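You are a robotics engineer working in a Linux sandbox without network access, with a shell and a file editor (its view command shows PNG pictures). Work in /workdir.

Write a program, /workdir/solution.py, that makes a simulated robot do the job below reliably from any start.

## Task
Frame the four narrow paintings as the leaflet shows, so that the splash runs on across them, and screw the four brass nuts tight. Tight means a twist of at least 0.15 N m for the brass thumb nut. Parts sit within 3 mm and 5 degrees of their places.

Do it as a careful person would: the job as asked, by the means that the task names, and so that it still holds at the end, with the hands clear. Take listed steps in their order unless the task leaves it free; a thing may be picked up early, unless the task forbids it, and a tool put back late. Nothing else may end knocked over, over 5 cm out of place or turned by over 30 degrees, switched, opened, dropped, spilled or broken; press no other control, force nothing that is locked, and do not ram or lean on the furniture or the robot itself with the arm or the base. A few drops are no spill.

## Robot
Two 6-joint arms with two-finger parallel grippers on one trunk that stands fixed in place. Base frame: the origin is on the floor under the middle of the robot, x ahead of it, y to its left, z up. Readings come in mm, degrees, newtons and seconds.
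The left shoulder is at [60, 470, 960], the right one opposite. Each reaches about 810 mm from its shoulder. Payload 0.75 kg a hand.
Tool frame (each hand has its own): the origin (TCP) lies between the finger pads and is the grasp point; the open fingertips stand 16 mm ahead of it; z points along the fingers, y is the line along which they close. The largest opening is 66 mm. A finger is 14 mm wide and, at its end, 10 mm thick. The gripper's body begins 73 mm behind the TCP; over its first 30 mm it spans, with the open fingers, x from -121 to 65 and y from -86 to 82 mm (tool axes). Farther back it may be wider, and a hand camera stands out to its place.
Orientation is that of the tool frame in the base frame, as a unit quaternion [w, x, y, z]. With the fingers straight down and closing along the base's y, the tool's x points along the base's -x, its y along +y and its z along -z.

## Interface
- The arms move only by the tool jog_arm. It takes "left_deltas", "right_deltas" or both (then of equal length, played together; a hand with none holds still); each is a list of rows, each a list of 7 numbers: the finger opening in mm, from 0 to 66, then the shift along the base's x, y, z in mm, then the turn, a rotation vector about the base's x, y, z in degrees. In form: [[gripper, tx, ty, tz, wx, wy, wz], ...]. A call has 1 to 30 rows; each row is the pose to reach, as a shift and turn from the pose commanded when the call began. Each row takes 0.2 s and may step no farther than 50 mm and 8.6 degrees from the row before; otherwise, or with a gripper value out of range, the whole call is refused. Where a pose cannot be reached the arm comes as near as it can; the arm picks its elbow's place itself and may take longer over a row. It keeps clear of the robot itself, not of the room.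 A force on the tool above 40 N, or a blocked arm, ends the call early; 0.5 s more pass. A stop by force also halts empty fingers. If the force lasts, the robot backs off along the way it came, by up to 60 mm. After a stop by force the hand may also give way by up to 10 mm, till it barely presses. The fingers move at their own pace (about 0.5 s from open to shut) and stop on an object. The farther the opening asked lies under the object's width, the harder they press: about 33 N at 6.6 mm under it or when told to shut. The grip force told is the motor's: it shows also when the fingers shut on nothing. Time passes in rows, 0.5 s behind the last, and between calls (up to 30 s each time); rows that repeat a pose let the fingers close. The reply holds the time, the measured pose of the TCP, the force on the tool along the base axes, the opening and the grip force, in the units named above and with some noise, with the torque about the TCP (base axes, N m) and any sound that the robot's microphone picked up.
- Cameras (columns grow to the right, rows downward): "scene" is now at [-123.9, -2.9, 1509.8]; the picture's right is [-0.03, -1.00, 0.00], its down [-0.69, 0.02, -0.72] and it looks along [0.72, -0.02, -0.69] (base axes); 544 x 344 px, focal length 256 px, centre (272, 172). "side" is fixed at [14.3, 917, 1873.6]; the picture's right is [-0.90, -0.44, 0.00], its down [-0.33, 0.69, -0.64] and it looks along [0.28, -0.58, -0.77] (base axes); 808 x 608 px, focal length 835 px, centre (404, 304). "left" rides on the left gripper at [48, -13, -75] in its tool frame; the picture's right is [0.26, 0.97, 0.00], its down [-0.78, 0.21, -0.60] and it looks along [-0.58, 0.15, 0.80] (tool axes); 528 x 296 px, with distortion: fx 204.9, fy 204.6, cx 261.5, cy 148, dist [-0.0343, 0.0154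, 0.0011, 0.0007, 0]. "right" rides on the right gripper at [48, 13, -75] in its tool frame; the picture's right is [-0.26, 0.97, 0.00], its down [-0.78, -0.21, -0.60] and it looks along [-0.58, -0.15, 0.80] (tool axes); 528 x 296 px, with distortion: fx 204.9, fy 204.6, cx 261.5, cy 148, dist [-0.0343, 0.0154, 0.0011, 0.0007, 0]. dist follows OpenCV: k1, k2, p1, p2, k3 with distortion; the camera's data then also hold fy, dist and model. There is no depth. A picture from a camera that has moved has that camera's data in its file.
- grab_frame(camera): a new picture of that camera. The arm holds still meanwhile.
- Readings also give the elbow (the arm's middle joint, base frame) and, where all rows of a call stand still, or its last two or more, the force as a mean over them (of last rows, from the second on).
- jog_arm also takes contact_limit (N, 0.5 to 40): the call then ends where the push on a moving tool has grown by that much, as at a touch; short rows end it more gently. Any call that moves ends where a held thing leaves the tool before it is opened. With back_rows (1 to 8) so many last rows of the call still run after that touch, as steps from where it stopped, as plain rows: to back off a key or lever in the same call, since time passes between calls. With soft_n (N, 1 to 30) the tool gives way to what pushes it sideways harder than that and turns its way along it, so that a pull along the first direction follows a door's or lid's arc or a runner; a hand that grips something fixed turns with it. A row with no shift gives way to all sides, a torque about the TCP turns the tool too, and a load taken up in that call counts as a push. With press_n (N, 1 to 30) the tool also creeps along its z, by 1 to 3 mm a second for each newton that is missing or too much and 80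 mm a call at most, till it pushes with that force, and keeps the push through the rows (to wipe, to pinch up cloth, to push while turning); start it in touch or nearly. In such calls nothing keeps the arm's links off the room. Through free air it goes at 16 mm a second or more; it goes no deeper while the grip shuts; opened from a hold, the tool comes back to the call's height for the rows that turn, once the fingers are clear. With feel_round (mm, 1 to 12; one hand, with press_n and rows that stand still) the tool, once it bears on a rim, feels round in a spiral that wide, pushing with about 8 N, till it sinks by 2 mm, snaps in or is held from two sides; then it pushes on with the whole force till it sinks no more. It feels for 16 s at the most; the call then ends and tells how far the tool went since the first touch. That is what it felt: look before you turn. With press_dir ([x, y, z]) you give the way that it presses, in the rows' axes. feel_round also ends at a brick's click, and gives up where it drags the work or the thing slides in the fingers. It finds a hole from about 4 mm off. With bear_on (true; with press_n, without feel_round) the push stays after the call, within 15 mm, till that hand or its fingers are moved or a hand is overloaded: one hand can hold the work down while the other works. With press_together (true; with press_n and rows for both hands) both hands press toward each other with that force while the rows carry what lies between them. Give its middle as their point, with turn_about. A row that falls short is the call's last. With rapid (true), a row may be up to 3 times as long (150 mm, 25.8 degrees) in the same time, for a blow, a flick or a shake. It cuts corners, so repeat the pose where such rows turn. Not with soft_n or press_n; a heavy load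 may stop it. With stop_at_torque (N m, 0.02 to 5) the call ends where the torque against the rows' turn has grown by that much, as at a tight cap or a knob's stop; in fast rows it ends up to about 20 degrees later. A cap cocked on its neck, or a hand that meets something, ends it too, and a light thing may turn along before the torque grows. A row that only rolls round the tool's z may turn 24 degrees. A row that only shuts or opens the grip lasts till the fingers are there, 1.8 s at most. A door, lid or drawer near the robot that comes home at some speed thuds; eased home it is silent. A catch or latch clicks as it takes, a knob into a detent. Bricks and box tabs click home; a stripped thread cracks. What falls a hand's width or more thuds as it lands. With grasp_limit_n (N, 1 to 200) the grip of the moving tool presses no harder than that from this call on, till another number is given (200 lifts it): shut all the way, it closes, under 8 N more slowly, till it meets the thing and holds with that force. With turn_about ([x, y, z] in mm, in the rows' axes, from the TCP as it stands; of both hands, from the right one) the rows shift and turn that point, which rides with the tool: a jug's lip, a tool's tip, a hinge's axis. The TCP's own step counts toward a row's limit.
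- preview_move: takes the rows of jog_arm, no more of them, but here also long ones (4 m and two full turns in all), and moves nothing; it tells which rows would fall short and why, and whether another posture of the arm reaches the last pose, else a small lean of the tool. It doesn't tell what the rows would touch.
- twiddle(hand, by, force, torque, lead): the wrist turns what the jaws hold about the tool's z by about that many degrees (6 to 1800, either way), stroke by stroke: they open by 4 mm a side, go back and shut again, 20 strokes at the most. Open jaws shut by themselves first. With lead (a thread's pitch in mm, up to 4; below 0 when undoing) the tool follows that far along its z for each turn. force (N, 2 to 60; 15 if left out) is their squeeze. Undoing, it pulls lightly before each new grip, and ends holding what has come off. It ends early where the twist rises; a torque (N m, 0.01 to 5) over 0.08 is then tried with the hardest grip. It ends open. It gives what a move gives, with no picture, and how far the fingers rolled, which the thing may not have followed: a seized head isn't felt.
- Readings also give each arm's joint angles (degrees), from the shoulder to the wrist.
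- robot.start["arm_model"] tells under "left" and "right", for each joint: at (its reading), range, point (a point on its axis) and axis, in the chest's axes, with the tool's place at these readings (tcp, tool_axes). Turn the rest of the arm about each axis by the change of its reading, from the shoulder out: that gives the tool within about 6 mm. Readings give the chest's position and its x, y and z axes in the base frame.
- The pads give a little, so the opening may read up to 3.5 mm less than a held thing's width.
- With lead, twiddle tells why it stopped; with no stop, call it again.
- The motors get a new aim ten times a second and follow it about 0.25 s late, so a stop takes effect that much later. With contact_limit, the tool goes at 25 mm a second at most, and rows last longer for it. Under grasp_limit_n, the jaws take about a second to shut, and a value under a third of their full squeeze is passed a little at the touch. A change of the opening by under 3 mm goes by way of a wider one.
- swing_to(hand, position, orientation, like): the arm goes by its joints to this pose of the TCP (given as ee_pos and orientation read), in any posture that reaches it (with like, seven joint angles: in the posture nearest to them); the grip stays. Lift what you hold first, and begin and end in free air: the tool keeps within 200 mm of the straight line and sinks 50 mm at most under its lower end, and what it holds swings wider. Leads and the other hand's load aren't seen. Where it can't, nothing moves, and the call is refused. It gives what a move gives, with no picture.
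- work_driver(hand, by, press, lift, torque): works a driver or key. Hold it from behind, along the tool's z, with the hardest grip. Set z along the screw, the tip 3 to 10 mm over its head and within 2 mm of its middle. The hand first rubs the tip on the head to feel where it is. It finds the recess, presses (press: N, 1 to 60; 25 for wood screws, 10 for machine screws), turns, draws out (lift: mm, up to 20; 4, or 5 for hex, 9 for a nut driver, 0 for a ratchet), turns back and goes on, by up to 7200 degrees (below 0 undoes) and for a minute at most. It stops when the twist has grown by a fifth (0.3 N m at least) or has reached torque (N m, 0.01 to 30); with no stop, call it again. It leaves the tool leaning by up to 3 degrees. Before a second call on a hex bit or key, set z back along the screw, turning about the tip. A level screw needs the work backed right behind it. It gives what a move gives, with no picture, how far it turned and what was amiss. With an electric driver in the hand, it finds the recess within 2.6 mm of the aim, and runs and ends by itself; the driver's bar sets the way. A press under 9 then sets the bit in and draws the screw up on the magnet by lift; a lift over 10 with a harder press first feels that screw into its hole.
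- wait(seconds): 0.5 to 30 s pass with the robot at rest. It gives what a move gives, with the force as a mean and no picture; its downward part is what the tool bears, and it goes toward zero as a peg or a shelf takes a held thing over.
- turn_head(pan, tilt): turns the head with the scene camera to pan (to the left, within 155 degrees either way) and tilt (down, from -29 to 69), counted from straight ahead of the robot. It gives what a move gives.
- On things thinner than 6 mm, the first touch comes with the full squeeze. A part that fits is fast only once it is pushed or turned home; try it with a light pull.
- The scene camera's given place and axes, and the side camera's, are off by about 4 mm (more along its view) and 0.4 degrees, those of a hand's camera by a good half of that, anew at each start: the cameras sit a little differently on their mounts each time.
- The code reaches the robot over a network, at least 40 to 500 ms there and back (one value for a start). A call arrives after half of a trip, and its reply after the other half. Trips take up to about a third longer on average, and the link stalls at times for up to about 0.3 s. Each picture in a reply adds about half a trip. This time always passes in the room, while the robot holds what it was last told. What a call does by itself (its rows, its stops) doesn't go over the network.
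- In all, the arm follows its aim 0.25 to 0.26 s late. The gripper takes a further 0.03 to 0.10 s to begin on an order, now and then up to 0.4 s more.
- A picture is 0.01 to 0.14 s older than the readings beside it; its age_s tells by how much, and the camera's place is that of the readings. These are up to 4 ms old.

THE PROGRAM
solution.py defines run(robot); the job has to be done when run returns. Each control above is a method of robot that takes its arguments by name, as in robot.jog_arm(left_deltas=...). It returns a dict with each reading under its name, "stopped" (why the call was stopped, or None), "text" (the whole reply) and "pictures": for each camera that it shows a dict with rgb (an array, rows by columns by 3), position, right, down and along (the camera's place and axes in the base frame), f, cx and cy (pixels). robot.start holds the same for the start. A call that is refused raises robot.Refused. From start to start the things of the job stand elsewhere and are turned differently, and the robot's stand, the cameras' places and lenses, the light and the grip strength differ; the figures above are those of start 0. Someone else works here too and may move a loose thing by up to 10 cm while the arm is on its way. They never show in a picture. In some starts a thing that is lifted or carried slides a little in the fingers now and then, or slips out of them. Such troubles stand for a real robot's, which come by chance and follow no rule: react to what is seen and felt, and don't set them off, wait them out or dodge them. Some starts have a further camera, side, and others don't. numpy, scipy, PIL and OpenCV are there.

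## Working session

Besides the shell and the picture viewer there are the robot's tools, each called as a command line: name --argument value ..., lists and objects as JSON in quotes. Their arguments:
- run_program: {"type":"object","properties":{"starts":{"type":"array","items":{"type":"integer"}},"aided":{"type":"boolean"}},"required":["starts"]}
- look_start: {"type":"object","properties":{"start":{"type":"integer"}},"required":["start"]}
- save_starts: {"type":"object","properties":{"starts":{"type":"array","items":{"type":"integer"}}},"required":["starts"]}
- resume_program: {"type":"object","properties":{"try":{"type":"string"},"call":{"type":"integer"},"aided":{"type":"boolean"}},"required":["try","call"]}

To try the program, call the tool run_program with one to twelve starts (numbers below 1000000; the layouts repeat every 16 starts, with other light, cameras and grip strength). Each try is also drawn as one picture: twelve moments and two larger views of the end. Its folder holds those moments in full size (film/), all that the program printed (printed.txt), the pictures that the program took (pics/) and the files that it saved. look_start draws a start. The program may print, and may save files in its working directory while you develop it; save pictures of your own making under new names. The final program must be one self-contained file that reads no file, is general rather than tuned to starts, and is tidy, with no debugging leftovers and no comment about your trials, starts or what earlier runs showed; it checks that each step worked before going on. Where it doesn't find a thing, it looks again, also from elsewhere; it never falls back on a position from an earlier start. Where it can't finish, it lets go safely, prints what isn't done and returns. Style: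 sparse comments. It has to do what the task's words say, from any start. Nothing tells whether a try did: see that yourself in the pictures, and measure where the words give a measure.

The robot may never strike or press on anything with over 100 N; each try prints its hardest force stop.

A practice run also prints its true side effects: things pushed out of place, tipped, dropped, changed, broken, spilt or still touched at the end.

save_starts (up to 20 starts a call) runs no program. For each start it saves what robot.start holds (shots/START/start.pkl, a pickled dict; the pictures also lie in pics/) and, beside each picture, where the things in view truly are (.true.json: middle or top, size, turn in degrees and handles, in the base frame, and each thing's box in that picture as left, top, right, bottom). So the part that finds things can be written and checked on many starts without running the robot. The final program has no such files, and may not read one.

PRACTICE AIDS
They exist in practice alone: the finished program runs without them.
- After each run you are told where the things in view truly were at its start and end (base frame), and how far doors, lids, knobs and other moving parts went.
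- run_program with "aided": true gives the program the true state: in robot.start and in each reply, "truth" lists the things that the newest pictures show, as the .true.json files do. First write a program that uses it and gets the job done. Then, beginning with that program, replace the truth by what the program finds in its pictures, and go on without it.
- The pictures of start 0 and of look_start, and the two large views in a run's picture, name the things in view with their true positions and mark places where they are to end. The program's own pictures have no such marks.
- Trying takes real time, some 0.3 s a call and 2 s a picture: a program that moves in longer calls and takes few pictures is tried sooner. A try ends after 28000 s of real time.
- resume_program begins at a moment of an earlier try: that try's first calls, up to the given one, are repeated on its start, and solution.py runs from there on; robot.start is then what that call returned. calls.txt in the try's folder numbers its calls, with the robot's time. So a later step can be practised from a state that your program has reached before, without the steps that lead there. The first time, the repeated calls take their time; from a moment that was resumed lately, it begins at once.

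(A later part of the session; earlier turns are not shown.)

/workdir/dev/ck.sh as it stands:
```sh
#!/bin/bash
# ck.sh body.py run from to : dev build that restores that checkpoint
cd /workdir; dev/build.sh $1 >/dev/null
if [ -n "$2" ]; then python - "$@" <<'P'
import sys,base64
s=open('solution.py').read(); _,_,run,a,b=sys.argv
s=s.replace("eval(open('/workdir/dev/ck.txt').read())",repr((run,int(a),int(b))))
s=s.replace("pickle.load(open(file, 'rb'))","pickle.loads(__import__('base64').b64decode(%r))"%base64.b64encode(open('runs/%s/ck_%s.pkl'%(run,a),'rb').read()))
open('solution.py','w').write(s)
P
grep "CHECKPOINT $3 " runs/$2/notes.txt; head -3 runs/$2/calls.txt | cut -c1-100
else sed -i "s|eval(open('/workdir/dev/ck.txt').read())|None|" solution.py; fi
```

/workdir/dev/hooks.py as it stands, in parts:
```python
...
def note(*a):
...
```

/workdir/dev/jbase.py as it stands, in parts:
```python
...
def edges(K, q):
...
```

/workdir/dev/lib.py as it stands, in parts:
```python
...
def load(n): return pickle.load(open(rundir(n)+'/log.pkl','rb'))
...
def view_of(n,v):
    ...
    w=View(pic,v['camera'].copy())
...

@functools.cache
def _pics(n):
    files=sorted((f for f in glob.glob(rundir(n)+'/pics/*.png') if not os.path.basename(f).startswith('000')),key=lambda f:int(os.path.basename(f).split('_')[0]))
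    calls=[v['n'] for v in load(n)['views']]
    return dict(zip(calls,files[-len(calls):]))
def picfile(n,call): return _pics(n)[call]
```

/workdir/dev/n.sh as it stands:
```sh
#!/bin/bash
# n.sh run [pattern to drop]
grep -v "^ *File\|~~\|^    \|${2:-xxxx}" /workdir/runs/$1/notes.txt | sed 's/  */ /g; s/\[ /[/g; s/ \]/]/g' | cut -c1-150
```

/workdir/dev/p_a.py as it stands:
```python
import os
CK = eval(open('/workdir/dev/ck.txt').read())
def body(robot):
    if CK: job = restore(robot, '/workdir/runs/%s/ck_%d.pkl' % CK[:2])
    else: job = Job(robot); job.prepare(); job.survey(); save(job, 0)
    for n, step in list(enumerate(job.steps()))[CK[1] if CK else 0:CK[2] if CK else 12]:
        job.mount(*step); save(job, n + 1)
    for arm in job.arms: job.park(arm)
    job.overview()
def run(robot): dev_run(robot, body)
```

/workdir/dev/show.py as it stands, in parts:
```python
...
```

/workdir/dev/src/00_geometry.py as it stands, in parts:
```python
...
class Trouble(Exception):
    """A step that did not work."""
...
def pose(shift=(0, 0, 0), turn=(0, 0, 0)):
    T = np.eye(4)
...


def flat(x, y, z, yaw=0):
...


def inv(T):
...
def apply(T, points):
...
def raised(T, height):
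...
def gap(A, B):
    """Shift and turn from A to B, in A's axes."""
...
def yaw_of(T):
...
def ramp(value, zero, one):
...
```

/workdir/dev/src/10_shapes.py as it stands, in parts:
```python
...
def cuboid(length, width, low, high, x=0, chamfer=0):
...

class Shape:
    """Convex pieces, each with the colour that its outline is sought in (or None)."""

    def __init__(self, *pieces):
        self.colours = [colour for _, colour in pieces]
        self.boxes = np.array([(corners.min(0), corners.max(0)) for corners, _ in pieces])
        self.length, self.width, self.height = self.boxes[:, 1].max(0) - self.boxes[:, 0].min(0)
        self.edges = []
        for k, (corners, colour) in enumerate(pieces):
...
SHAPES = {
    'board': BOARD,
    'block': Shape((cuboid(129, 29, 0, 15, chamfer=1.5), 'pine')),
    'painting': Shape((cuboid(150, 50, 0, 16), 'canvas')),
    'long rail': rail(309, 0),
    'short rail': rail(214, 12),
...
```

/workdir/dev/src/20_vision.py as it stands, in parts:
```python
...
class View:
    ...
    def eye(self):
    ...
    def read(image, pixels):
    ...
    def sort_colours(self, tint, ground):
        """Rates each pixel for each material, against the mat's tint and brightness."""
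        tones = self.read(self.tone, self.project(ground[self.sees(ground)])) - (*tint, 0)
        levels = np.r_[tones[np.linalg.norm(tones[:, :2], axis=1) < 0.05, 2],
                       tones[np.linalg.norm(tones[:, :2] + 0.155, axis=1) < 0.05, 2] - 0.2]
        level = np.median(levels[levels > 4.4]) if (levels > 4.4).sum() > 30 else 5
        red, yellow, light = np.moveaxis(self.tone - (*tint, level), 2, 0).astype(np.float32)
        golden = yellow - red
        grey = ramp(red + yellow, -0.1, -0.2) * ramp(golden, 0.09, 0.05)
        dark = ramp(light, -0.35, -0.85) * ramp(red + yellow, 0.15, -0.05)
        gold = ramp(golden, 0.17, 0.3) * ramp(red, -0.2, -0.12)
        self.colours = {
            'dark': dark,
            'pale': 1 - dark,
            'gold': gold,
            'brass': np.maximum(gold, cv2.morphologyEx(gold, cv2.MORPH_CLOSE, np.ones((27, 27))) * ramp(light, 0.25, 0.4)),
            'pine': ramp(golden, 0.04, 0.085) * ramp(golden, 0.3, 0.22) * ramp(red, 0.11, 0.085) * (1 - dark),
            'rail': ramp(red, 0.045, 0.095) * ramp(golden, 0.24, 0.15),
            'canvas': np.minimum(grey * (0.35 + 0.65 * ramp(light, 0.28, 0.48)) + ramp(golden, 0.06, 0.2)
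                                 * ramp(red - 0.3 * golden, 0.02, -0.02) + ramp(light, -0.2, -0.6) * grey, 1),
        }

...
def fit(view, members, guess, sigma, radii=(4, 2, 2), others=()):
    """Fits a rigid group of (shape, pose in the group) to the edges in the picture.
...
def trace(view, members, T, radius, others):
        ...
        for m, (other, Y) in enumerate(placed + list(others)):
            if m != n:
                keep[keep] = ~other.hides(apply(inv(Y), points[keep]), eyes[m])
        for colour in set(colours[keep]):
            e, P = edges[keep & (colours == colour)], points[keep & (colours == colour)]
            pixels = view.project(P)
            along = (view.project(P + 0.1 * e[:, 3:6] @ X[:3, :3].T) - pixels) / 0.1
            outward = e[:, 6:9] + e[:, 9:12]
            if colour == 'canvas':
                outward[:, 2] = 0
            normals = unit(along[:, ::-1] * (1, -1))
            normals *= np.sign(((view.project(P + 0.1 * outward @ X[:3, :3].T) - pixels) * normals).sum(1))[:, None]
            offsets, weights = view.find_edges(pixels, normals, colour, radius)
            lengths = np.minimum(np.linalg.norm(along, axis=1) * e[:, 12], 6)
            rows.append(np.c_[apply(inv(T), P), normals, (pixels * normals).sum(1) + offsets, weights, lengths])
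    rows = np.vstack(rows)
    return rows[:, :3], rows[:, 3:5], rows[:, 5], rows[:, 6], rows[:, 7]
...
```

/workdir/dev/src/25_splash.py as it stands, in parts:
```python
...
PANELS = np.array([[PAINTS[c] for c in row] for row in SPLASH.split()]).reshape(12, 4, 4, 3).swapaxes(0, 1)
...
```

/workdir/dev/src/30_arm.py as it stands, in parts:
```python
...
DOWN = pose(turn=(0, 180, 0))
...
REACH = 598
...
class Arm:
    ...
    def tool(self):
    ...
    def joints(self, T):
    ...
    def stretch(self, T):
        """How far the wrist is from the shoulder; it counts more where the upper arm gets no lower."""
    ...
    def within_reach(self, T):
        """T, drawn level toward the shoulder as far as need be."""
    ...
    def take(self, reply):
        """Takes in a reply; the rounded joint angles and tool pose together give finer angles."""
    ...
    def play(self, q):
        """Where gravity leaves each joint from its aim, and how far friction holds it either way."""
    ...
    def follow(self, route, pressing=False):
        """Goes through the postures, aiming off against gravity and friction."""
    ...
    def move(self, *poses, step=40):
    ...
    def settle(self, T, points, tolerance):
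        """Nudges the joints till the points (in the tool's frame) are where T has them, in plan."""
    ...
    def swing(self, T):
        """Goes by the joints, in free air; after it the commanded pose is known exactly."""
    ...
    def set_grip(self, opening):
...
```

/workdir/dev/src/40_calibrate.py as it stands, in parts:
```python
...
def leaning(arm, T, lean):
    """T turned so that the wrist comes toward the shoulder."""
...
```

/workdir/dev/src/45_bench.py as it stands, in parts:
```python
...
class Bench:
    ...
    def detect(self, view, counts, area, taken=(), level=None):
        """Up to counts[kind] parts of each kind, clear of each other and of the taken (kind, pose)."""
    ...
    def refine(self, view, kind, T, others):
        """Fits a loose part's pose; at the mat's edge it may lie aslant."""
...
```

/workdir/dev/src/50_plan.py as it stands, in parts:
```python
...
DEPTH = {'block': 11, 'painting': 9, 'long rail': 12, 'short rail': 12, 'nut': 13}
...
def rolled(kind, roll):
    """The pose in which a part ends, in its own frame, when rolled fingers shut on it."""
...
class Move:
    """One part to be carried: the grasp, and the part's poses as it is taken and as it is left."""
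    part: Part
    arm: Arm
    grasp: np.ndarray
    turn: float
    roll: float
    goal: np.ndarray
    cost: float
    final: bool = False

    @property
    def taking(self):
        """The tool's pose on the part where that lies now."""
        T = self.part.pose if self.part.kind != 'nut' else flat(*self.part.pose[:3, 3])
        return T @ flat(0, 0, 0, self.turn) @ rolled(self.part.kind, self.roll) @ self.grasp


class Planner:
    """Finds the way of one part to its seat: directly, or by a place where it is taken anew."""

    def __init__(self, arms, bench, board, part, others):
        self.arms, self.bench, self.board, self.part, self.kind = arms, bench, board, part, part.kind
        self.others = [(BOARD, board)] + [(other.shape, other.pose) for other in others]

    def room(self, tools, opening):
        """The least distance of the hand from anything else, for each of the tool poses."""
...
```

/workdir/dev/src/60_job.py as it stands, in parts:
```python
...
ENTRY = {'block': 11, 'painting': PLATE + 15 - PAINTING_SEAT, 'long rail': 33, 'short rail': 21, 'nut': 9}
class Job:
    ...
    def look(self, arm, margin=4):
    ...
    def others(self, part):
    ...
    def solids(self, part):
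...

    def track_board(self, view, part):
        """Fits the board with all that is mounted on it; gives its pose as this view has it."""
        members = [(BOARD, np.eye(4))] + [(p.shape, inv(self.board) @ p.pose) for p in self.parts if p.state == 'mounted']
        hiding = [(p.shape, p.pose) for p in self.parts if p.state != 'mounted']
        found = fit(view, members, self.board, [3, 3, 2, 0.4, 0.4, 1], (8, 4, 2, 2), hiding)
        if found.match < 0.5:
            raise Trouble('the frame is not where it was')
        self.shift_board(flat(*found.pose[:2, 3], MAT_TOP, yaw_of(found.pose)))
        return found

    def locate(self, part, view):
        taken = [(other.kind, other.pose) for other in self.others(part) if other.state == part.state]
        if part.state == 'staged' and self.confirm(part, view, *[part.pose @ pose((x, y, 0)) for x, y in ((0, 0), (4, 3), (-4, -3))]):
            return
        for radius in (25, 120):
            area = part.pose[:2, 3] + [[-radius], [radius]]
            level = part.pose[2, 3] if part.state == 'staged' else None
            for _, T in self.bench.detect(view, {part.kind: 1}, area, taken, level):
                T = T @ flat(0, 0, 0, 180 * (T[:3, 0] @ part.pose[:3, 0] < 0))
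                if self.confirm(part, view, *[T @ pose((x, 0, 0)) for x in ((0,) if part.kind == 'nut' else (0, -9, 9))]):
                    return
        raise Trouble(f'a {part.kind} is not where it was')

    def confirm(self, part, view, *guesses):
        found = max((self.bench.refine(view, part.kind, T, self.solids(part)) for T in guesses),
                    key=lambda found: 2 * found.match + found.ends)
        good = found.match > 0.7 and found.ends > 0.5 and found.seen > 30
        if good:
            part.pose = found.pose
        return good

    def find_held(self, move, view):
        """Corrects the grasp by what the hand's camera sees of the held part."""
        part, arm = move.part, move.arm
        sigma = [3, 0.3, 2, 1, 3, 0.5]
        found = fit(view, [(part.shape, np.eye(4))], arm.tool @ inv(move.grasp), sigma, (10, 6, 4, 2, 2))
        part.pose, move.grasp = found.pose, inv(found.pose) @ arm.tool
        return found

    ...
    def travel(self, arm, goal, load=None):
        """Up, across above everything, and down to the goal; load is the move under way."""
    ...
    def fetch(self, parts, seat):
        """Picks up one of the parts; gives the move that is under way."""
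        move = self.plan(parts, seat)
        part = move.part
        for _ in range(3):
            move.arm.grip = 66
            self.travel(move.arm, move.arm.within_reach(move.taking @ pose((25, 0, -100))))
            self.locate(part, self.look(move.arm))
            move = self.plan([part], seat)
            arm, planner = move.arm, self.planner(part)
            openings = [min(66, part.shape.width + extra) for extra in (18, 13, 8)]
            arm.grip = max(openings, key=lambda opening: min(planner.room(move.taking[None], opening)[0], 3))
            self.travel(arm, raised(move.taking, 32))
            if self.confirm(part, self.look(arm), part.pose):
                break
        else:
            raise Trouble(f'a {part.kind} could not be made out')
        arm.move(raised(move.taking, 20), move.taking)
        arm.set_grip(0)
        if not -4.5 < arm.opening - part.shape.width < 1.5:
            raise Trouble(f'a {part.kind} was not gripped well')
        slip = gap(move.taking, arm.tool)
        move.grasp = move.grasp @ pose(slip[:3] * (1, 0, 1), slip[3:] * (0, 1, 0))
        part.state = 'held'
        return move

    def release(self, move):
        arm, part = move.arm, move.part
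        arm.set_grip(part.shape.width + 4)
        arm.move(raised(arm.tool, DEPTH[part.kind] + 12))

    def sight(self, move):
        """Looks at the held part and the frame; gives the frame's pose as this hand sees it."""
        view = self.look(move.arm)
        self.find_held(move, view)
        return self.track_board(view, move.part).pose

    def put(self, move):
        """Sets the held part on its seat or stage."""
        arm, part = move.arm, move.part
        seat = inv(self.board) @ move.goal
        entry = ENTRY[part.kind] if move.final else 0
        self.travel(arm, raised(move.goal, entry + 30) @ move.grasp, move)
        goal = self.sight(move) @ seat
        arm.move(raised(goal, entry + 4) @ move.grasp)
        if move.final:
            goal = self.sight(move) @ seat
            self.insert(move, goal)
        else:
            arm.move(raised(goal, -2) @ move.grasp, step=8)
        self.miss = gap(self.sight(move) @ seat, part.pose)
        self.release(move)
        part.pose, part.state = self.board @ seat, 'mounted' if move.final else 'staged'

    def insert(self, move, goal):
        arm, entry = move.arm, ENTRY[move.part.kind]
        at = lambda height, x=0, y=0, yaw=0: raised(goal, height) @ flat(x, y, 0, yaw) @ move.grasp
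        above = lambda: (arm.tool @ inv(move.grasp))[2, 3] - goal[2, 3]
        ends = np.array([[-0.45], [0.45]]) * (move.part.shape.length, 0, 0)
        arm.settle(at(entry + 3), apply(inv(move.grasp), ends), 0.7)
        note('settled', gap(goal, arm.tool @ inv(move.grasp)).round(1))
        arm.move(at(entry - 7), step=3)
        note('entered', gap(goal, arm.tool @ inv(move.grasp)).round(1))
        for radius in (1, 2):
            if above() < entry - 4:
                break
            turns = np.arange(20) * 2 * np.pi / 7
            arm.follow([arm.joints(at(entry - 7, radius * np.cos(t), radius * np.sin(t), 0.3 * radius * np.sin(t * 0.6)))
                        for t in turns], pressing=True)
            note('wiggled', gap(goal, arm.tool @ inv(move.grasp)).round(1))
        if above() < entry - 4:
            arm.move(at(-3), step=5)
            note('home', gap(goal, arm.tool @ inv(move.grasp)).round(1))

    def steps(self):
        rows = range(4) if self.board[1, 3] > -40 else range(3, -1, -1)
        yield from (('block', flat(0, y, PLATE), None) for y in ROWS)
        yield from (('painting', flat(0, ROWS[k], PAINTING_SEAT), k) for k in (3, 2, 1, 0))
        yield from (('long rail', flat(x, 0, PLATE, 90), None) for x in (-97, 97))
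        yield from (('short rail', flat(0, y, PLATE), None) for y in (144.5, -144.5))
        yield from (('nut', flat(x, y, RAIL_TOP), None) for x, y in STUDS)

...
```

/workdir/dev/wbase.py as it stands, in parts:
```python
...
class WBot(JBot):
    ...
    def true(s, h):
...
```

View /workdir/pics/m.png

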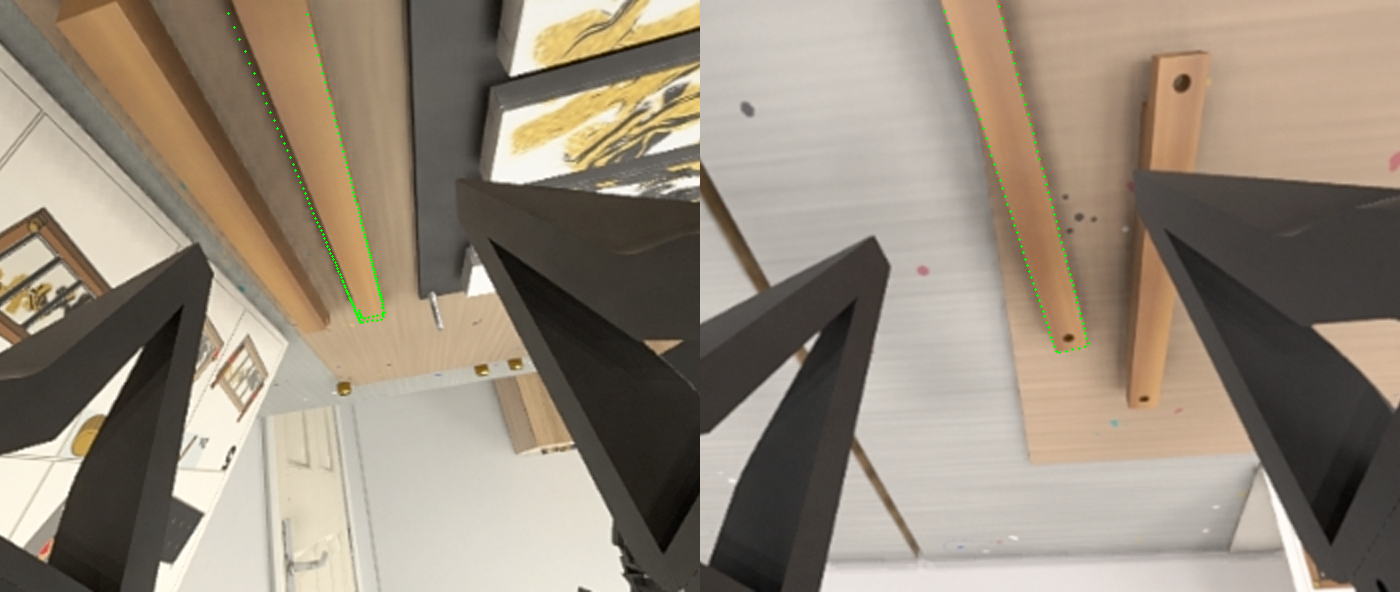

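```bash
cd /workdir && python - <<'E'
p='dev/src/60_job.py'; s=open(p).read()
a=s.index("    def locate(self"); b=s.index("    def find_held(self")
s=s[:a]+'''    def locate(self, part, view):
        """Finds the part in a hand's picture, near where it was thought to be."""
        if part.state == 'staged' and self.confirm(part, view, part.pose):
            return
        taken = [(other.kind, other.pose) for other in self.others(part) if other.state == part.state]
        for radius in (25, 120):
            area = part.pose[:2, 3] + [[-radius], [radius]]
            level = part.pose[2, 3] if part.state == 'staged' else None
            for _, T in self.bench.detect(view, {part.kind: 1}, area, taken, level):
                if self.confirm(part, view, T @ flat(0, 0, 0, 180 * (T[:3, 0] @ part.pose[:3, 0] < 0))):
                    return
        raise Trouble(f'a {part.kind} is not where it was')

    def confirm(self, part, view, guess):
        fits = []
        for x, y in ((0, 0), (-8, 0), (8, 0), (0, -4), (0, 4)):
            fits.append(self.bench.refine(view, part.kind, guess @ pose((x, y, 0)), self.solids(part)))
            if fits[-1].match > 0.92 and fits[-1].ends > 0.8:
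                break
        found = max(fits, key=lambda found: 2 * found.match + found.ends)
        good = found.match > 0.7 and found.ends > 0.5 and found.seen > 30
        if good:
            part.pose = found.pose
        return good

'''+s[b:]
s=s.replace("self.travel(move.arm, move.arm.within_reach(move.taking @ pose((25, 0, -100))))","self.travel(move.arm, move.lookout)")
a=s.index("    def put(self"); b=s.index("    def steps(self")
s=s[:a]+'''    def put(self, move):
        """Sets the held part on its seat or stage, and lets go."""
        arm, part = move.arm, move.part
        seat = inv(self.board) @ move.goal
        entry = ENTRY[part.kind] if move.final else 0
        self.travel(arm, raised(move.goal, entry + 30) @ move.grasp, move)
        goal = self.sight(move) @ seat
        arm.move(raised(goal, entry + 4) @ move.grasp)
        if move.final:
            goal = self.sight(move) @ seat
            self.insert(move, goal)
        else:
            arm.move(raised(goal, -2) @ move.grasp, step=8)
        if move.final and part.kind == 'nut':
            self.screw(arm)
        self.release(move)
        part.pose, part.state = self.board @ seat, 'staged'
        view = self.look(arm)
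        board = self.track_board(view).pose
        found = fit(view, [(part.shape, np.eye(4))], board @ seat, [3, 3, 4, 2, 3, 2 * (part.kind != 'nut') + 0.01], (8, 4, 2, 2), self.solids(part))
        self.miss = gap(board @ seat, found.pose)
        if move.final:
            part.state = 'mounted'

    def insert(self, move, goal):
        arm, entry = move.arm, ENTRY[move.part.kind]
        at = lambda height, x=0, y=0, yaw=0: raised(goal, height) @ flat(x, y, 0, yaw) @ move.grasp
        above = lambda: (arm.tool @ inv(move.grasp))[2, 3] - goal[2, 3]
        ends = np.array([[-0.45], [0.45]]) * (move.part.shape.length, 0, 0)
        arm.settle(at(entry + 3), apply(inv(move.grasp), ends), 0.8)
        note('settled', gap(goal, arm.tool @ inv(move.grasp)).round(1))
        arm.move(at(entry - 7), step=3)
        note('entered', gap(goal, arm.tool @ inv(move.grasp)).round(1))
        if move.part.kind == 'nut':
            return
        for radius in (1, 2):
            if above() < entry - 4:
                break
            turns = np.arange(20) * 2 * np.pi / 7
            arm.follow([arm.joints(at(entry - 7, radius * np.cos(t), radius * np.sin(t), 0.3 * radius * np.sin(t * 0.6)))
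                        for t in turns], pressing=True)
            note('wiggled', gap(goal, arm.tool @ inv(move.grasp)).round(1))
        if above() < entry - 4:
            arm.move(at(-3), step=5)
            note('home', gap(goal, arm.tool @ inv(move.grasp)).round(1))

    def screw(self, arm):
        for _ in range(4):
            arm.take(self.robot.twiddle(hand=arm.side, by=1800, force=15, torque=0.25, lead=1))
            note('twiddle', arm.tool[:3, 3], arm.q, arm.opening, repr(arm.reply['stopped']), [l for l in arm.reply['text'].split('\\n') if not l.startswith(('left_', 'right_', 'chest', 'head'))])
            if 'tight' in arm.reply['text'] or arm.reply['stopped']:
                break
        arm.aim, arm.grip = arm.q - arm.play(arm.q)[0], 40
        arm.move(raised(arm.tool, 40))
        arm.swing(arm.tool)

'''+s[b:]
s=s.replace("def track_board(self, view, part):","def track_board(self, view):").replace("self.track_board(view, move.part)","self.track_board(view)")
s=s.replace('''        arm.set_grip(part.shape.width + 4)
        arm.move(raised(arm.tool, DEPTH[part.kind] + 12))
''','''        if arm.grip == 0:
            arm.set_grip(part.shape.width + 4)
            arm.move(raised(arm.tool, DEPTH[part.kind] + 8))
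        arm.grip = 66
        arm.move(arm.within_reach(raised(arm.tool, 30)))
''')
s=s.replace('''        rows = range(4) if self.board[1, 3] > -40 else range(3, -1, -1)
''','')
open(p,'w').write(s)
p='dev/src/50_plan.py'; s=open(p).read()
s=s.replace('''    @property
    def taking(self):
        """The tool's pose on the part where that lies now."""
        T = self.part.pose if self.part.kind != 'nut' else flat(*self.part.pose[:3, 3])
        return T @ flat(0, 0, 0, self.turn) @ rolled(self.part.kind, self.roll) @ self.grasp
''','''    @property
    def taking(self):
        """The tool's pose on the part where that lies now."""
        T = self.part.pose if self.part.kind != 'nut' else flat(*self.part.pose[:3, 3])
        return T @ flat(0, 0, 0, self.turn) @ rolled(self.part.kind, self.roll) @ self.grasp

    @property
    def lookout(self):
        """A pose with the hand's camera above the part's near end."""
        shape = self.part.shape
        T = flat(*self.part.pose[:3, 3], yaw_of(self.taking @ DOWN)) @ DOWN
        T = T @ pose((max(shape.length / 2 - 15, 25), 0, -shape.height))
        leans = (leaning(self.arm, T, lean) @ pose((0, 0, -105)) for lean in range(0, 31, 5))
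        return self.arm.within_reach(min(leans, key=lambda T: max(self.arm.stretch(T), REACH - 5)))
''')
open(p,'w').write(s)
E
sed -i 's/if CK else 12\]/if CK else 16]/' dev/p_a.py; dev/ck.sh p_a.py; cat > dev/s.sh <<'E'
#!/bin/bash
# s.sh run : one line per move
/workdir/dev/n.sh $1 "fit\|spread\|CHECK\|cal " | awk '/plan/{if(p==0){printf "\n%s", substr($0,1,58)}; p=1; next}{p=0; $1="";$2=""; printf " |%s", $0}' | sed 's/  */ /g; s/settled/s/g; s/entered/e/g; s/wiggled/w/g; s/home/h/g; s/plan //; s/-0\.\( \|\]\)/0\1/g; s/\.\( \|\]\)/\1/g' | cut -c1-${2:-330}; echo
E
chmod +x dev/s.sh
```

```text
(no output)
```

run_program --starts '[3,1]' --aided true

```text
start 3: the program ran to its end; ended at 960 s after 382 calls; force stops 0; side effects: none; picture: runs/016_start3/film.png
truly, at the start (base frame, mm): frame backboard middle [403.0, -55.0, 765.0], turned -90.0 degrees; mounting block middle [313.0, -310.0, 753.0], turned -90.0 degrees; narrow painting middle [489.0, 220.0, 754.0], turned 0.0 degrees; mounting block middle [381.0, -310.0, 753.0], turned -90.0 degrees; narrow painting middle [323.0, 220.0, 754.0], turned -180.0 degrees; mounting block middle [449.0, -310.0, 753.0], turned -90.0 degrees; narrow painting middle [629.0, 216.0, 754.0], turned -106.0 degrees; mounting block middle [597.0, -308.0, 753.0], turned 67.0 degrees; narrow painting middle [410.0, 445.0, 752.0], turned -8.0 degrees; long frame rail middle [552.0, -55.0, 758.0], turned -90.0 degrees; short frame rail middle [423.0, -418.0, 758.0], turned 0.0 degrees; long frame rail middle [602.0, -55.0, 758.0], turned -90.0 degrees; short frame rail middle [364.0, -485.0, 758.0], turned -170.0 degrees; brass thumb nut middle [638.0, 350.0, 752.0], turned -55.0 degrees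; brass thumb nut middle [548.0, 450.0, 748.0], turned 67.0 degrees; brass thumb nut middle [554.0, 360.0, 754.0], turned 154.0 degrees
truly, at the end (base frame, mm): frame backboard middle [392.0, -62.0, 765.0], turned -93.0 degrees; mounting block middle [393.0, -30.0, 759.0], turned 177.0 degrees; narrow painting middle [396.0, 35.0, 763.0], turned -93.0 degrees; narrow painting middle [393.0, -30.0, 763.0], turned -93.0 degrees; mounting block middle [388.0, -160.0, 759.0], turned 177.0 degrees; narrow painting middle [390.0, -95.0, 763.0], turned -93.0 degrees; mounting block middle [396.0, 35.0, 759.0], turned -3.0 degrees; narrow painting middle [388.0, -159.0, 763.0], turned -93.0 degrees; long frame rail middle [295.0, -58.0, 764.0], turned -93.0 degrees; short frame rail middle [385.0, -207.0, 764.0], turned -2.0 degrees; long frame rail middle [489.0, -67.0, 764.0], turned -92.0 degrees; short frame rail middle [398.0, 83.0, 764.0], turned -3.0 degrees; brass thumb nut middle [639.0, 350.0, 752.0], turned -54.0 degrees; brass thumb nut middle [322.0, 93.0, 784.0], turned 45.0 degrees; brass thumb nut middle [502.0, 69.0, 788.0], turned 5.0 degrees; brass thumb nut middle [482.0, -211.0, 786.0], turned 17.0 degrees
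oard(view).pose
            ~~~~~~~~~~~~~~~~^^^^^^
  File "solution.py", line 1053, in track_board
    raise Trouble('the frame is not where it was')
<run_path>.Trouble: the frame is not where it was

calls 382 sim 960 real 2093

start 1: the program ran to its end; ended at 550 s after 325 calls; force stops 0; side effects: fr cap3 is still touched; picture: runs/016_start1/film.png
truly, at the start (base frame, mm): frame backboard middle [403.0, -5.0, 765.0], turned -90.0 degrees; mounting block middle [313.0, -260.0, 753.0], turned -90.0 degrees; narrow painting middle [489.0, 270.0, 754.0], turned 0.0 degrees; mounting block middle [428.0, -320.0, 753.0], turned 2.0 degrees; narrow painting middle [301.0, 248.0, 754.0], turned -12.0 degrees; mounting block middle [459.0, -510.0, 751.0], turned -121.0 degrees; narrow painting middle [630.0, 299.0, 754.0], turned -152.0 degrees; mounting block middle [584.0, -256.0, 753.0], turned 119.0 degrees; narrow painting middle [406.0, 270.0, 754.0], turned 0.0 degrees; long frame rail middle [552.0, -5.0, 758.0], turned -90.0 degrees; short frame rail middle [423.0, -368.0, 758.0], turned 0.0 degrees; long frame rail middle [602.0, -5.0, 758.0], turned -90.0 degrees; short frame rail middle [423.0, -420.0, 758.0], turned 0.0 degrees; brass thumb nut middle [629.0, 415.0, 754.0], turned -162.0 degrees; brass thumb nut middle [419.0, 471.0, 748.0], turned -59.0 degrees; brass thumb nut middle [369.0, 470.0, 748.0], turned 47.0 degrees
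truly, at the end (base frame, mm): frame backboard middle [403.0, -9.0, 765.0], turned -90.0 degrees; mounting block middle [403.0, -42.0, 759.0], turned -180.0 degrees; narrow painting middle [402.0, 89.0, 763.0], turned -90.0 degrees; mounting block middle [403.0, 23.0, 759.0], turned 0.0 degrees; narrow painting middle [402.0, 23.0, 763.0], turned -90.0 degrees; mounting block middle [402.0, 88.0, 759.0], turned 0.0 degrees; narrow painting middle [403.0, -42.0, 763.0], turned -89.0 degrees; mounting block middle [403.0, -106.0, 759.0], turned 180.0 degrees; narrow painting middle [403.0, -106.0, 763.0], turned -90.0 degrees; long frame rail middle [321.0, -6.0, 780.0], turned -90.0 degrees; short frame rail middle [430.0, -151.0, 782.0], turned 0.0 degrees; long frame rail middle [508.0, -8.0, 764.0], turned -86.0 degrees; short frame rail middle [404.0, 185.0, 756.0], turned -178.0 degrees; brass thumb nut middle [629.0, 415.0, 754.0], turned -162.0 degrees; brass thumb nut middle [419.0, 471.0, 748.0], turned -59.0 degrees; brass thumb nut middle [369.0, 470.0, 748.0], turned 47.0 degrees
board(view).pose
           ~~~~~~~~~~~~~~~~^^^^^^
  File "solution.py", line 1053, in track_board
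    raise Trouble('the frame is not where it was')
<run_path>.Trouble: the frame is not where it was

calls 325 sim 550 real 1239
```

```bash
cd /workdir; dev/s.sh 016_start3 200 | sed -n '11,15p'; grep -A12 "plan nut" runs/016_start3/notes.txt | grep -v "plan" | sed 's/  */ /g' | awk '!s[$0]++' | grep -v "^--" | cut -c1-110 | head -0; grep "twiddle" runs/016_start3/notes.txt | sed 's/  */ /g' | cut -c1-520;  dev/s.sh 016_start1 | sed -n '12,16p'
```

```text
[208 340] long rail right p20 o30 r0 c5 at [553 -52 | s [-0.2 -0.1 36.2 0.1 0.1 -0.2] | e [-0.7 0.7 25.2 0 0.2 0.1] | h [0.4 -0.5 0.2 -0.2 -0.1 0.2] | put [1.6 -0.6 2 -2.1 1.4 -0.3]
[228 374] long rail right p28 o30 r-7 c9 at [602 -53 | s [-0.6 0.2 34.4 0.2 0.3 0.1] | e [1.1 -1.9 32.9 -0.3 -0.2 -0.2] | w [2.6 -4.4 33.4 -0.7 -0.6 -0.2] | w [2.3 -4 33.2 -0.7 -0.6 -0.1] | put [0.3 -
[245 407] short rail right>(349,0,771,90) p0 o0 r0 c9 | put [0 -0.7 -0.2 -0.6 -0.1 -0.4]
[259 432] short rail left p0 o0 r0 c1 at [350 -1 77 | s [0 0.4 26.8 0 0.1 0.1] | e [0.3 0.1 22.1 -0.4 -0.3 0.2] | w [1 1.2 12.5 0.2 0 0.1] | h [1.8 0.4 7 -0.2 -0.3 0.2] | put [-1.6 1.4 6.2 0.3 2.7 -0.
[280 472] short rail right p0 o0 r0 c1 at [428 -417 | s [0.2 -0.2 25.4 0 0.1 0] | e [1.8 0.2 17.4 0.2 -0.3 0.1] | w [1.5 0 13.3 0.2 -0.2 0.1] | h [2.4 0.3 6.6 0.3 -0.6 0.1] | put [-0.2 -1.4 -0.2 0 -0.
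[320 565] STOP twiddle the arm has no room for the strokes time: 565.0
[320 565] twiddle [502.66 88.48 800.59] [ 41.75 62.37 36.7 -2.5 82.72 -166.93] 19.8 'the arm has no room for the strokes' ['time: 565.0', 'fingers rolled: 153.0', 'strokes: 5', 'stopped: the arm has no room for the strokes']
[353 694] twiddle [ 503.91 -193.86 798.82] [ 33.25 45.46 70.65 -4.69 66.01 159.33] 32.4 None ['time: 694.4', 'fingers rolled: 1011.0', 'strokes: 8']
[354 757] twiddle [ 503.84 -195.51 792.44] [ 33. 45.66 71.61 -4.42 64.53 146.22] 33.1 None ['time: 756.7', 'fingers rolled: 710.0', 'strokes: 7']
[355 806] STOP twiddle the grip shut on nothing time: 805.8
[355 806] twiddle [ 508.74 -192.64 792.85] [ 33.3 46.38 70.11 -5.37 64.81 -32.77] 0.0 'the grip shut on nothing' ['time: 805.8', 'fingers rolled: 0.0', 'strokes: 0', 'stopped: the grip shut on nothing']
[377 903] twiddle [327.54 95.55 800.45] [ 55.37 34.33 91.35 -2.2 55.01 -145.4 ] 52.1 None ['time: 903.2', 'fingers rolled: 500.0', 'strokes: 8']
[378 956] STOP twiddle the grip shut on nothing time: 955.8
[378 956] twiddle [331.65 89.52 809.7 ] [55.39 34.51 88.87 -2.2 57.35 25.6 ] 0.0 'the grip shut on nothing' ['time: 955.8', 'fingers rolled: 190.0', 'strokes: 2', 'stopped: the grip shut on nothing']
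[217 348] long rail right p20 o60 r0 c7 at [550 3 7 | s [-0.1 0.4 39 0 0 0] | e [3.6 -0.5 36.8 -0.4 -1 0] | w [5.9 -3 35.9 -0.7 -1.1 -0.3] | w [5.1 -2.9 34.5 -0.7 -0.8 -0.3] | put [1.3 -4 16.6 4.9 -1.9 -0.2]
[237 392] long rail right p20 o60 r-15 c12 at [601 3 | s [0.3 0.1 36.6 -0.1 0.1 0.2] | e [2.6 0.6 29.8 -0.3 -0.2 0] | w [3.4 0.6 26.8 0 -0.2 0.2] | h [6.5 -2.8 19.5 -1 -1.5 0.4] | put [1.1 -4.4 15.2 2.9 5.8 2.1]
[256 425] short rail right>(343,12,771,90) p0 o0 r0 c | put [0.4 -0.9 -0.8 -0.7 0.6 -0.5]
[270 448] short rail left p0 o0 r0 c1 at [348 10 77 | s [1 -1 30.7 -0.2 -0.2 0] | e [3.6 -2 27.2 -0.7 -0.8 -0.1] | w [4.3 -4.3 24.6 -0.9 -0.9 0.3] | w [4.7 -5.3 23.2 -0.5 -0.9 0] | put [0.5 0.8 7.9 -3.7 0.8 0.3]
[293 492] short rail right p0 o0 r0 c1 at [426 -364 | s [0.9 1.2 28.5 0.1 -0.2 0] | e [1.3 1.6 19 0.5 -0.4 -0.1] | w [1.9 1.7 18.4 0.3 -0.7 -0.1] | w [2.3 2.5 18.1 0.6 -0.5 -0.1] | put [0.6 1.4 5.5 2.8 -10.8 0.3]
```

```bash
cd /workdir && dev/n.sh 016_start1 "CHECK" | awk '/plan long/{f=1} /plan short/{f=0} f' | cut -c1-125; python dev/show.py 16 1 224,226,234 1.0 3
```

```text
[217 348] plan long rail right p20 o60 r0 c7 at [550. 3. 746.]
[220 356] fit long rail m 0.97 e 0.97 n 411 d [-1.9 1.6 0.4 0.3 -0. -0.] sd [0.4 0.2 0.7 0.5 0.2 0.1]
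[220 356] plan long rail right p20 o60 r0 c7 at [553. 2. 746.]
[222 358] fit long rail m 0.97 e 1.00 n 397 d [3.3 -1.3 -1.4 -1.3 -0.1 -0.2] sd [2.7 0.1 0.7 0.5 0.2 0.1]
[226 365] fit long rail m 0.98 e 1.00 n 244 d [0. -0.1 1.3 0.3 0.1 -0.1] sd [2.8 0.2 0.7 0.9 0.3 0.1]
[226 365] fit board m 0.61 e 0.90 n 919 d [-0.3 2.5 0.1 -0.3 0.1 -0.1] sd [0.2 0.3 0.4 0.2 0.2 0.2]
[228 367] fit long rail m 0.94 e 0.93 n 238 d [0.4 0.2 0.6 -0.1 0.1 -0.1] sd [2.8 0.2 0.7 0.9 0.3 0.1]
[228 367] fit board m 0.66 e 0.27 n 808 d [6.8 2.6 -3.3 0. 0.5 0.2] sd [0.4 0.2 0.3 0.2 0.1 0.1]
[230 370] settled [-0.1 0.4 39. -0. 0. 0.]
[231 372] entered [3.6 -0.5 36.8 -0.4 -1. 0.]
[232 377] wiggled [5.9 -3. 35.9 -0.7 -1.1 -0.3]
[233 382] wiggled [5.1 -2.9 34.5 -0.7 -0.8 -0.3]
[237 392] fit board m 0.85 e 0.89 n 1210 d [2.3 -2.7 -3.8 0.6 1.6 0.3] sd [0.3 0.3 0.3 0.2 0.1 0.1]
[237 392] fit long rail m 0.90 e 0.60 n 373 d [1.3 -4. 16.6 4.9 -1.9 -0.2] sd [2.8 0.3 2. 1.3 0.9 0.2]
[237 392] put [1.3 -4. 16.6 4.9 -1.9 -0.2]
[237 392] plan long rail right p20 o60 r-15 c12 at [601. 3. 746.]
[239 396] fit long rail m 0.99 e 0.99 n 390 d [-1.2 1.5 0. -0.2 -0. -0.2] sd [0.4 0.2 0.8 0.5 0.2 0.1]
[239 396] plan long rail right p20 o60 r-15 c12 at [603. 3. 746.]
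[241 400] fit long rail m 0.99 e 1.00 n 371 d [0.5 0.3 -0.1 -0.1 -0. 0.1] sd [2.5 0.2 0.6 0.5 0.2 0.1]
[245 406] fit long rail m 1.00 e 1.00 n 222 d [-0. 0.3 -2. -1.3 3.4 -0.3] sd [2.8 0.2 0.4 0.6 0.2 0.1]
[245 406] fit board m 0.87 e 0.68 n 834 d [-1.3 -1.7 -0.3 -0.2 -0.1 -0.7] sd [0.4 0.5 0.4 0.2 0.2 0.2]
[247 407] fit long rail m 1.00 e 1.00 n 221 d [-0.3 -0. -0.5 0.2 0.3 -0.] sd [2.8 0.2 0.4 0.6 0.2 0.1]
[247 407] fit board m 0.85 e 0.60 n 840 d [-4.8 0.1 0.2 0.1 0.4 0.4] sd [0.3 0.7 0.5 0.3 0.2 0.1]
[249 410] settled [0.3 0.1 36.6 -0.1 0.1 0.2]
[250 412] entered [2.6 0.6 29.8 -0.3 -0.2 -0.]
[251 417] wiggled [3.4 0.6 26.8 0. -0.2 0.2]
[252 420] home [6.5 -2.8 19.5 -1. -1.5 0.4]
[256 425] fit board m 0.78 e 0.70 n 829 d [-1.9 2.2 -1.8 0.7 -0.3 -0.5] sd [0.3 0.6 0.5 0.2 0.2 0.2]
[256 425] fit long rail m 1.00 e 1.00 n 332 d [1.1 -4.4 15.2 2.9 5.8 2.1] sd [2.8 0.1 1.5 1.2 0.6 0.2]
[256 425] put [1.1 -4.4 15.2 2.9 5.8 2.1]Traceback (most recent call last):
  File "/workdir/dev/show.py", line 6, in <module>
    v=[v for v in L['views'] if v['n']==c][0]; w=view_of(n,v); items=[]
      ~~~~~~~~~~~~~~~~~~~~~~~~~~~~~~~~~~~~^^^
IndexError: list index out of range
```

```bash
cd /workdir && python dev/show.py 16 1 226,228 1.5 2
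```

```text
(no output)
```

View /workdir/pics/m.png

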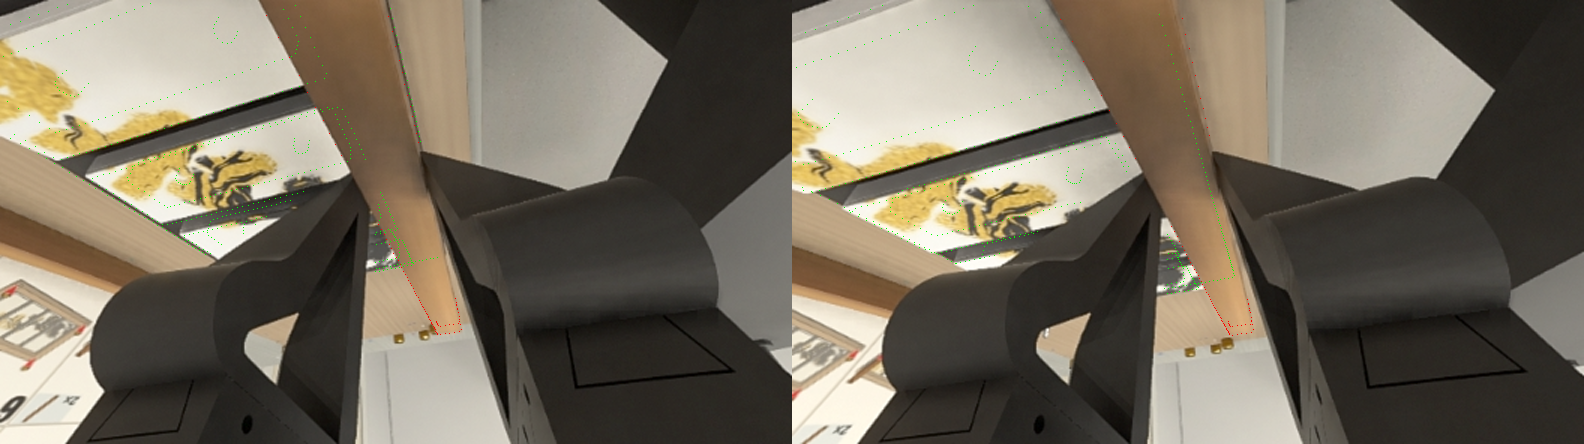

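```bash
cd /workdir && python - <<'E'
p='dev/src/25_splash.py'; s=open(p).read()
s=s.rstrip()+'''


@functools.cache
def light_outline(panel):
    """A painting's shape with only those edges that stand out against the dark backboard."""
    shape = Shape((cuboid(150, 50, 0, 16), 'light'))
    x, y = shape.edges[0][:, :2].T
    rows = [np.clip((75 + reach - x) // 12.5, 0, 11).astype(int) for reach in (-5, 5)]
    column = np.clip((25 - y) // 12.5, 0, 3).astype(int)
    shape.edges[0] = shape.edges[0][np.all([PANELS[panel][row, column, 0] > 0.8 for row in rows], 0)]
    return shape


'''
open(p,'w').write(s)
p='dev/src/10_shapes.py'; s=open(p).read()
s=s.replace("if colour == 'canvas':","if colour in FACES:").replace("class Shape:","FACES = ('canvas', 'light')  # sought at the edge of the top face, not at the outline\n\n\nclass Shape:")
open(p,'w').write(s)
p='dev/src/20_vision.py'; s=open(p).read()
s=s.replace("if colour == 'canvas':","if colour in FACES:").replace("            'gold': gold,\n","            'light': ramp(light, -0.3, 0.15),\n")
open(p,'w').write(s)
E
grep -n "'gold'" dev/src/*.py; cat > dev/t_board.py <<'E'
exec(open('/workdir/dev/lib.py').read())
def tb(v):
    T=v['truth']; T=T['things'] if isinstance(T,dict) else T
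    t=[t for t in T if 'board' in t['name']]; return t and np.r_[t[0]['centre'][:2],t[0]['yaw']+90]
n=(int(sys.argv[1]),int(sys.argv[2])); L=load(n); V={v['n']:v for v in L['views']}
b0=[v['board'] for v in L['views'] if v['side']][0]; t0=tb(L['views'][0]); rng=np.random.default_rng(0)
for f in L['fits']:
    v=V[f['n']]
    if f['members'][0][0]!='board' or not v['parts'] or not len(tb(v)) or f['n']<int(sys.argv[3]) or f['n']>int(sys.argv[4]): continue
    t=tb(v)-t0; true=b0@flat(t[0],t[1],0,t[2]); w=view_of(n,v)
    mem=[(light_outline(int(round((97.5-p[1,3])/65))) if k=='painting' else SHAPES[k],p) for k,p in f['members']]
    oth=[(SHAPES[k],p) for k,p in f['others']]
    g=true@flat(*rng.normal(0,1.5,2),0,rng.normal(0,.3))
    s='%d %s n%d old %.2f %s'%(f['n'],[k[:2] for k,p,st in v['parts'] if st=='held'],len(mem),f['match'],gap(true,f['pose'])[[0,1,2,5]].round(1))
    for sig,rad in (([2,2,1,.25,.25,.6],(6,4,2,2)),):
        r=fit(w,mem,g,sig,rad,oth); s+=' | %.2f n%d %s'%(r.match,r.seen,gap(true,r.pose).round(1))
    print(s)
E
python dev/t_board.py 16 1 130 260 | sed 's/  */ /g'; python dev/t_board.py 16 3 200 380 | sed 's/  */ /g'
```

```text
138 ['pa'] n5 old 0.96 [ 0.8 -0.4 0.7 0.1] | 0.97 n900 [ 0.8 -0.4 0.6 0. 0.3 0.1]
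144 [] n5 old 0.91 [ 0.5 -0.3 0.4 0. ] | 0.91 n1221 [ 0.5 -0.3 0.4 -0. 0.2 0. ]
153 ['pa'] n5 old 0.80 [ 0. -0.5 0.6 0.1] | 0.81 n451 [ 0. -0.5 0.6 0.2 0. 0.1]
155 ['pa'] n5 old 0.86 [ 0.1 -0.5 -0.1 -0.1] | 0.87 n450 [ 0. -0.5 -0.1 0. -0. -0.1]
162 [] n5 old 0.89 [ 0.5 0.7 0.9 -0. ] | 0.89 n826 [ 0.5 0.7 0.9 0.5 -0. -0. ]
172 ['pa'] n6 old 0.79 [-0.2 0.6 0.2 -0. ] | 0.79 n984 [-0.2 0.6 0.3 -0.1 0.1 -0. ]
174 ['pa'] n6 old 0.77 [-0. 0.6 0.3 -0. ] | 0.78 n955 [-0. 0.6 0.3 -0.1 0.1 -0. ]
181 [] n6 old 0.78 [ 0. -0.2 0.2 0.3] | 0.79 n1179 [ 0.1 -0.2 0.2 -0.2 0.1 0.3]
189 ['pa'] n7 old 0.89 [ 0.3 -0.1 -0.2 0.3] | 0.90 n733 [ 0.3 -0.1 -0.4 0.1 -0.1 0.3]
191 ['pa'] n7 old 0.95 [ 0.1 -0.1 -0.1 0.2] | 0.99 n755 [ 0.1 -0.2 -0.2 0.1 -0.1 0.2]
199 [] n7 old 0.81 [ 0.4 -0.7 0.3 0.4] | 0.82 n1029 [ 0.4 -0.7 0.3 0.1 0.3 0.4]
207 ['pa'] n8 old 0.87 [ 0.3 -0.8 0.4 0.2] | 0.90 n196 [ 0.1 -0.9 0.4 -0. 0.1 0.2]
209 ['pa'] n8 old 0.89 [ 0.2 -0.7 0.3 0.2] | 0.95 n226 [ 0.1 -0.8 0.3 -0.1 0.1 0.1]
217 [] n8 old 0.88 [ 0.1 -1.3 0.1 0.3] | 0.91 n534 [-0. -1.3 0.1 0.2 0.2 0.3]
226 ['lo'] n9 old 0.61 [-0.2 1.2 0.1 0.2] | 0.71 n674 [ 3.7 2.8 -2.4 -0.1 0.2 0.3]
228 ['lo'] n9 old 0.66 [ 6.6 3.8 -3.3 0.5] | 0.66 n625 [ 4.6 3. -2.3 -0.1 0.4 0.4]
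237 [] n9 old 0.85 [ 8.9 1.2 -3.8 0.8] | 0.87 n990 [ 0.4 -1.2 0.1 -0.2 0.1 0.3]
245 ['lo'] n10 old 0.87 [ 7.6 -0.5 -0.3 0.1] | 0.81 n476 [-0.5 -2.2 1.5 0. 0.7 1.1]
247 ['lo'] n10 old 0.85 [ 2.8 -0.5 0.2 0.5] | 0.94 n470 [ 0.2 -0.6 0.2 -0. 0.1 0.3]
256 [] n10 old 0.78 [ 0.9 1.8 -1.8 -0. ] | 0.77 n552 [ 0.4 -1.5 1.2 0.1 0.4 0.8]
201 ['pa'] n8 old 0.94 [ 1.3 -0. -0.2 -0.2] | 0.95 n237 [ 1. -0.3 0.5 -0.1 0.2 -0. ]
208 [] n8 old 0.94 [ 0.1 -0.5 0.5 -0.1] | 0.98 n438 [-0.1 -0.5 0.9 0.1 0.1 -0.1]
217 ['lo'] n9 old 0.99 [ 0.8 -0.9 -0.2 -0. ] | 1.00 n726 [ 0.8 -1. -0.2 -0. 0. -0.1]
219 ['lo'] n9 old 0.96 [ 1. -1.5 -0.1 -0.2] | 0.99 n561 [ 1. -1.6 -0.2 -0.2 -0. -0.2]
228 [] n9 old 0.95 [-1.1 -1.1 0.1 -0.2] | 0.97 n752 [-1. -1. 0. -0.1 -0. -0.4]
236 ['lo'] n10 old 0.95 [-0.5 -0.1 1.2 -0. ] | 0.97 n559 [-0.4 -0.1 1.3 -0.1 0.3 0. ]
238 ['lo'] n10 old 0.97 [ 0.1 -0.1 1.7 -0. ] | 0.98 n499 [-0. 0. 1.5 0. 0.2 0. ]
245 [] n10 old 0.98 [-0.6 -0. 1.3 -0. ] | 0.99 n553 [-0.5 -0. 1.2 -0.1 0.1 -0. ]
253 ['sh'] n11 old 0.91 [-0.1 -0.3 0.9 -0. ] | 0.88 n728 [-0.1 -0.3 0.8 -0.1 0.1 -0. ]
259 [] n11 old 0.91 [ 0.2 -0.2 0.6 0. ] | 0.92 n940 [ 0.2 -0.1 0.5 0. -0. -0. ]
268 ['sh'] n11 old 0.94 [-0.2 -0.7 0.4 0. ] | 0.99 n257 [-0.2 -0.7 0.4 -0. -0. -0.1]
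270 ['sh'] n11 old 0.88 [ 0.3 -0.9 0.1 -0. ] | 1.00 n169 [ 0.2 -0.8 0.2 -0. -0. 0.1]
280 [] n11 old 0.93 [ 1.5 -1.6 -0.5 0.3] | 1.00 n294 [ 1.2 -1.5 -0.5 0.1 -0. 0.2]
289 ['sh'] n12 old 0.95 [0.8 0.5 0.7 0.3] | 0.99 n491 [0.7 0.6 0.8 0.2 0. 0.4]
291 ['sh'] n12 old 0.96 [0.8 0.5 0.7 0.1] | 0.96 n407 [ 1.1 0.6 0.4 0.3 -0.1 0.3]
302 [] n12 old 0.94 [ 2.4 1.4 -0.5 0.3] | 0.94 n389 [ 2.1 1.4 -0.3 0. -0.1 0.4]
311 ['nu'] n13 old 0.84 [ 0.7 -1.5 0.2 0.3] | 0.87 n765 [ 0.7 -1.5 0.3 0. -0. 0.2]
313 ['nu'] n13 old 0.91 [ 0.4 -1.2 0.4 0.1] | 0.91 n547 [ 0.4 -1.2 0.5 0. -0. 0.1]
324 [] n13 old 0.86 [-0.2 0. 2. -0.9] | 0.85 n1817 [-0.2 -0.1 1.8 0.5 0.2 -0.9]
333 ['nu'] n14 old 0.78 [-0.2 0.2 0.1 -0.4] | 0.72 n1219 [-0.2 0.2 -0. 0. -0.2 -0.5]
339 [] n14 old 0.81 [ 0.3 -1.1 0.5 -0.4] | 0.78 n1591 [ 0.3 -1. 0.4 -0.2 -0.3 -0.5]
348 ['nu'] n14 old 0.89 [ 0.2 1.2 0.9 -0.5] | 0.93 n911 [ 0.1 1. 1. 0. -0.1 -0.3]
350 ['nu'] n14 old 0.87 [ 0.2 0.9 1.2 -0.6] | 0.94 n787 [ 0.2 0.9 1.1 -0.1 -0.1 -0.4]
359 [] n14 old 0.64 [22. 1.2 1.1 0.1] | 0.91 n647 [ 0.6 1.5 0.8 0.1 0.2 -0.2]
368 ['nu'] n15 old 0.56 [22.8 -0.5 -0.2 -1.6] | 0.83 n776 [ 0.6 0.4 0.4 -0. -0.1 -0.3]
370 ['nu'] n15 old 0.55 [22.4 0.4 0.7 -1.3] | 0.90 n641 [ 0.3 0.6 0.9 0. 0.1 -0.3]
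```

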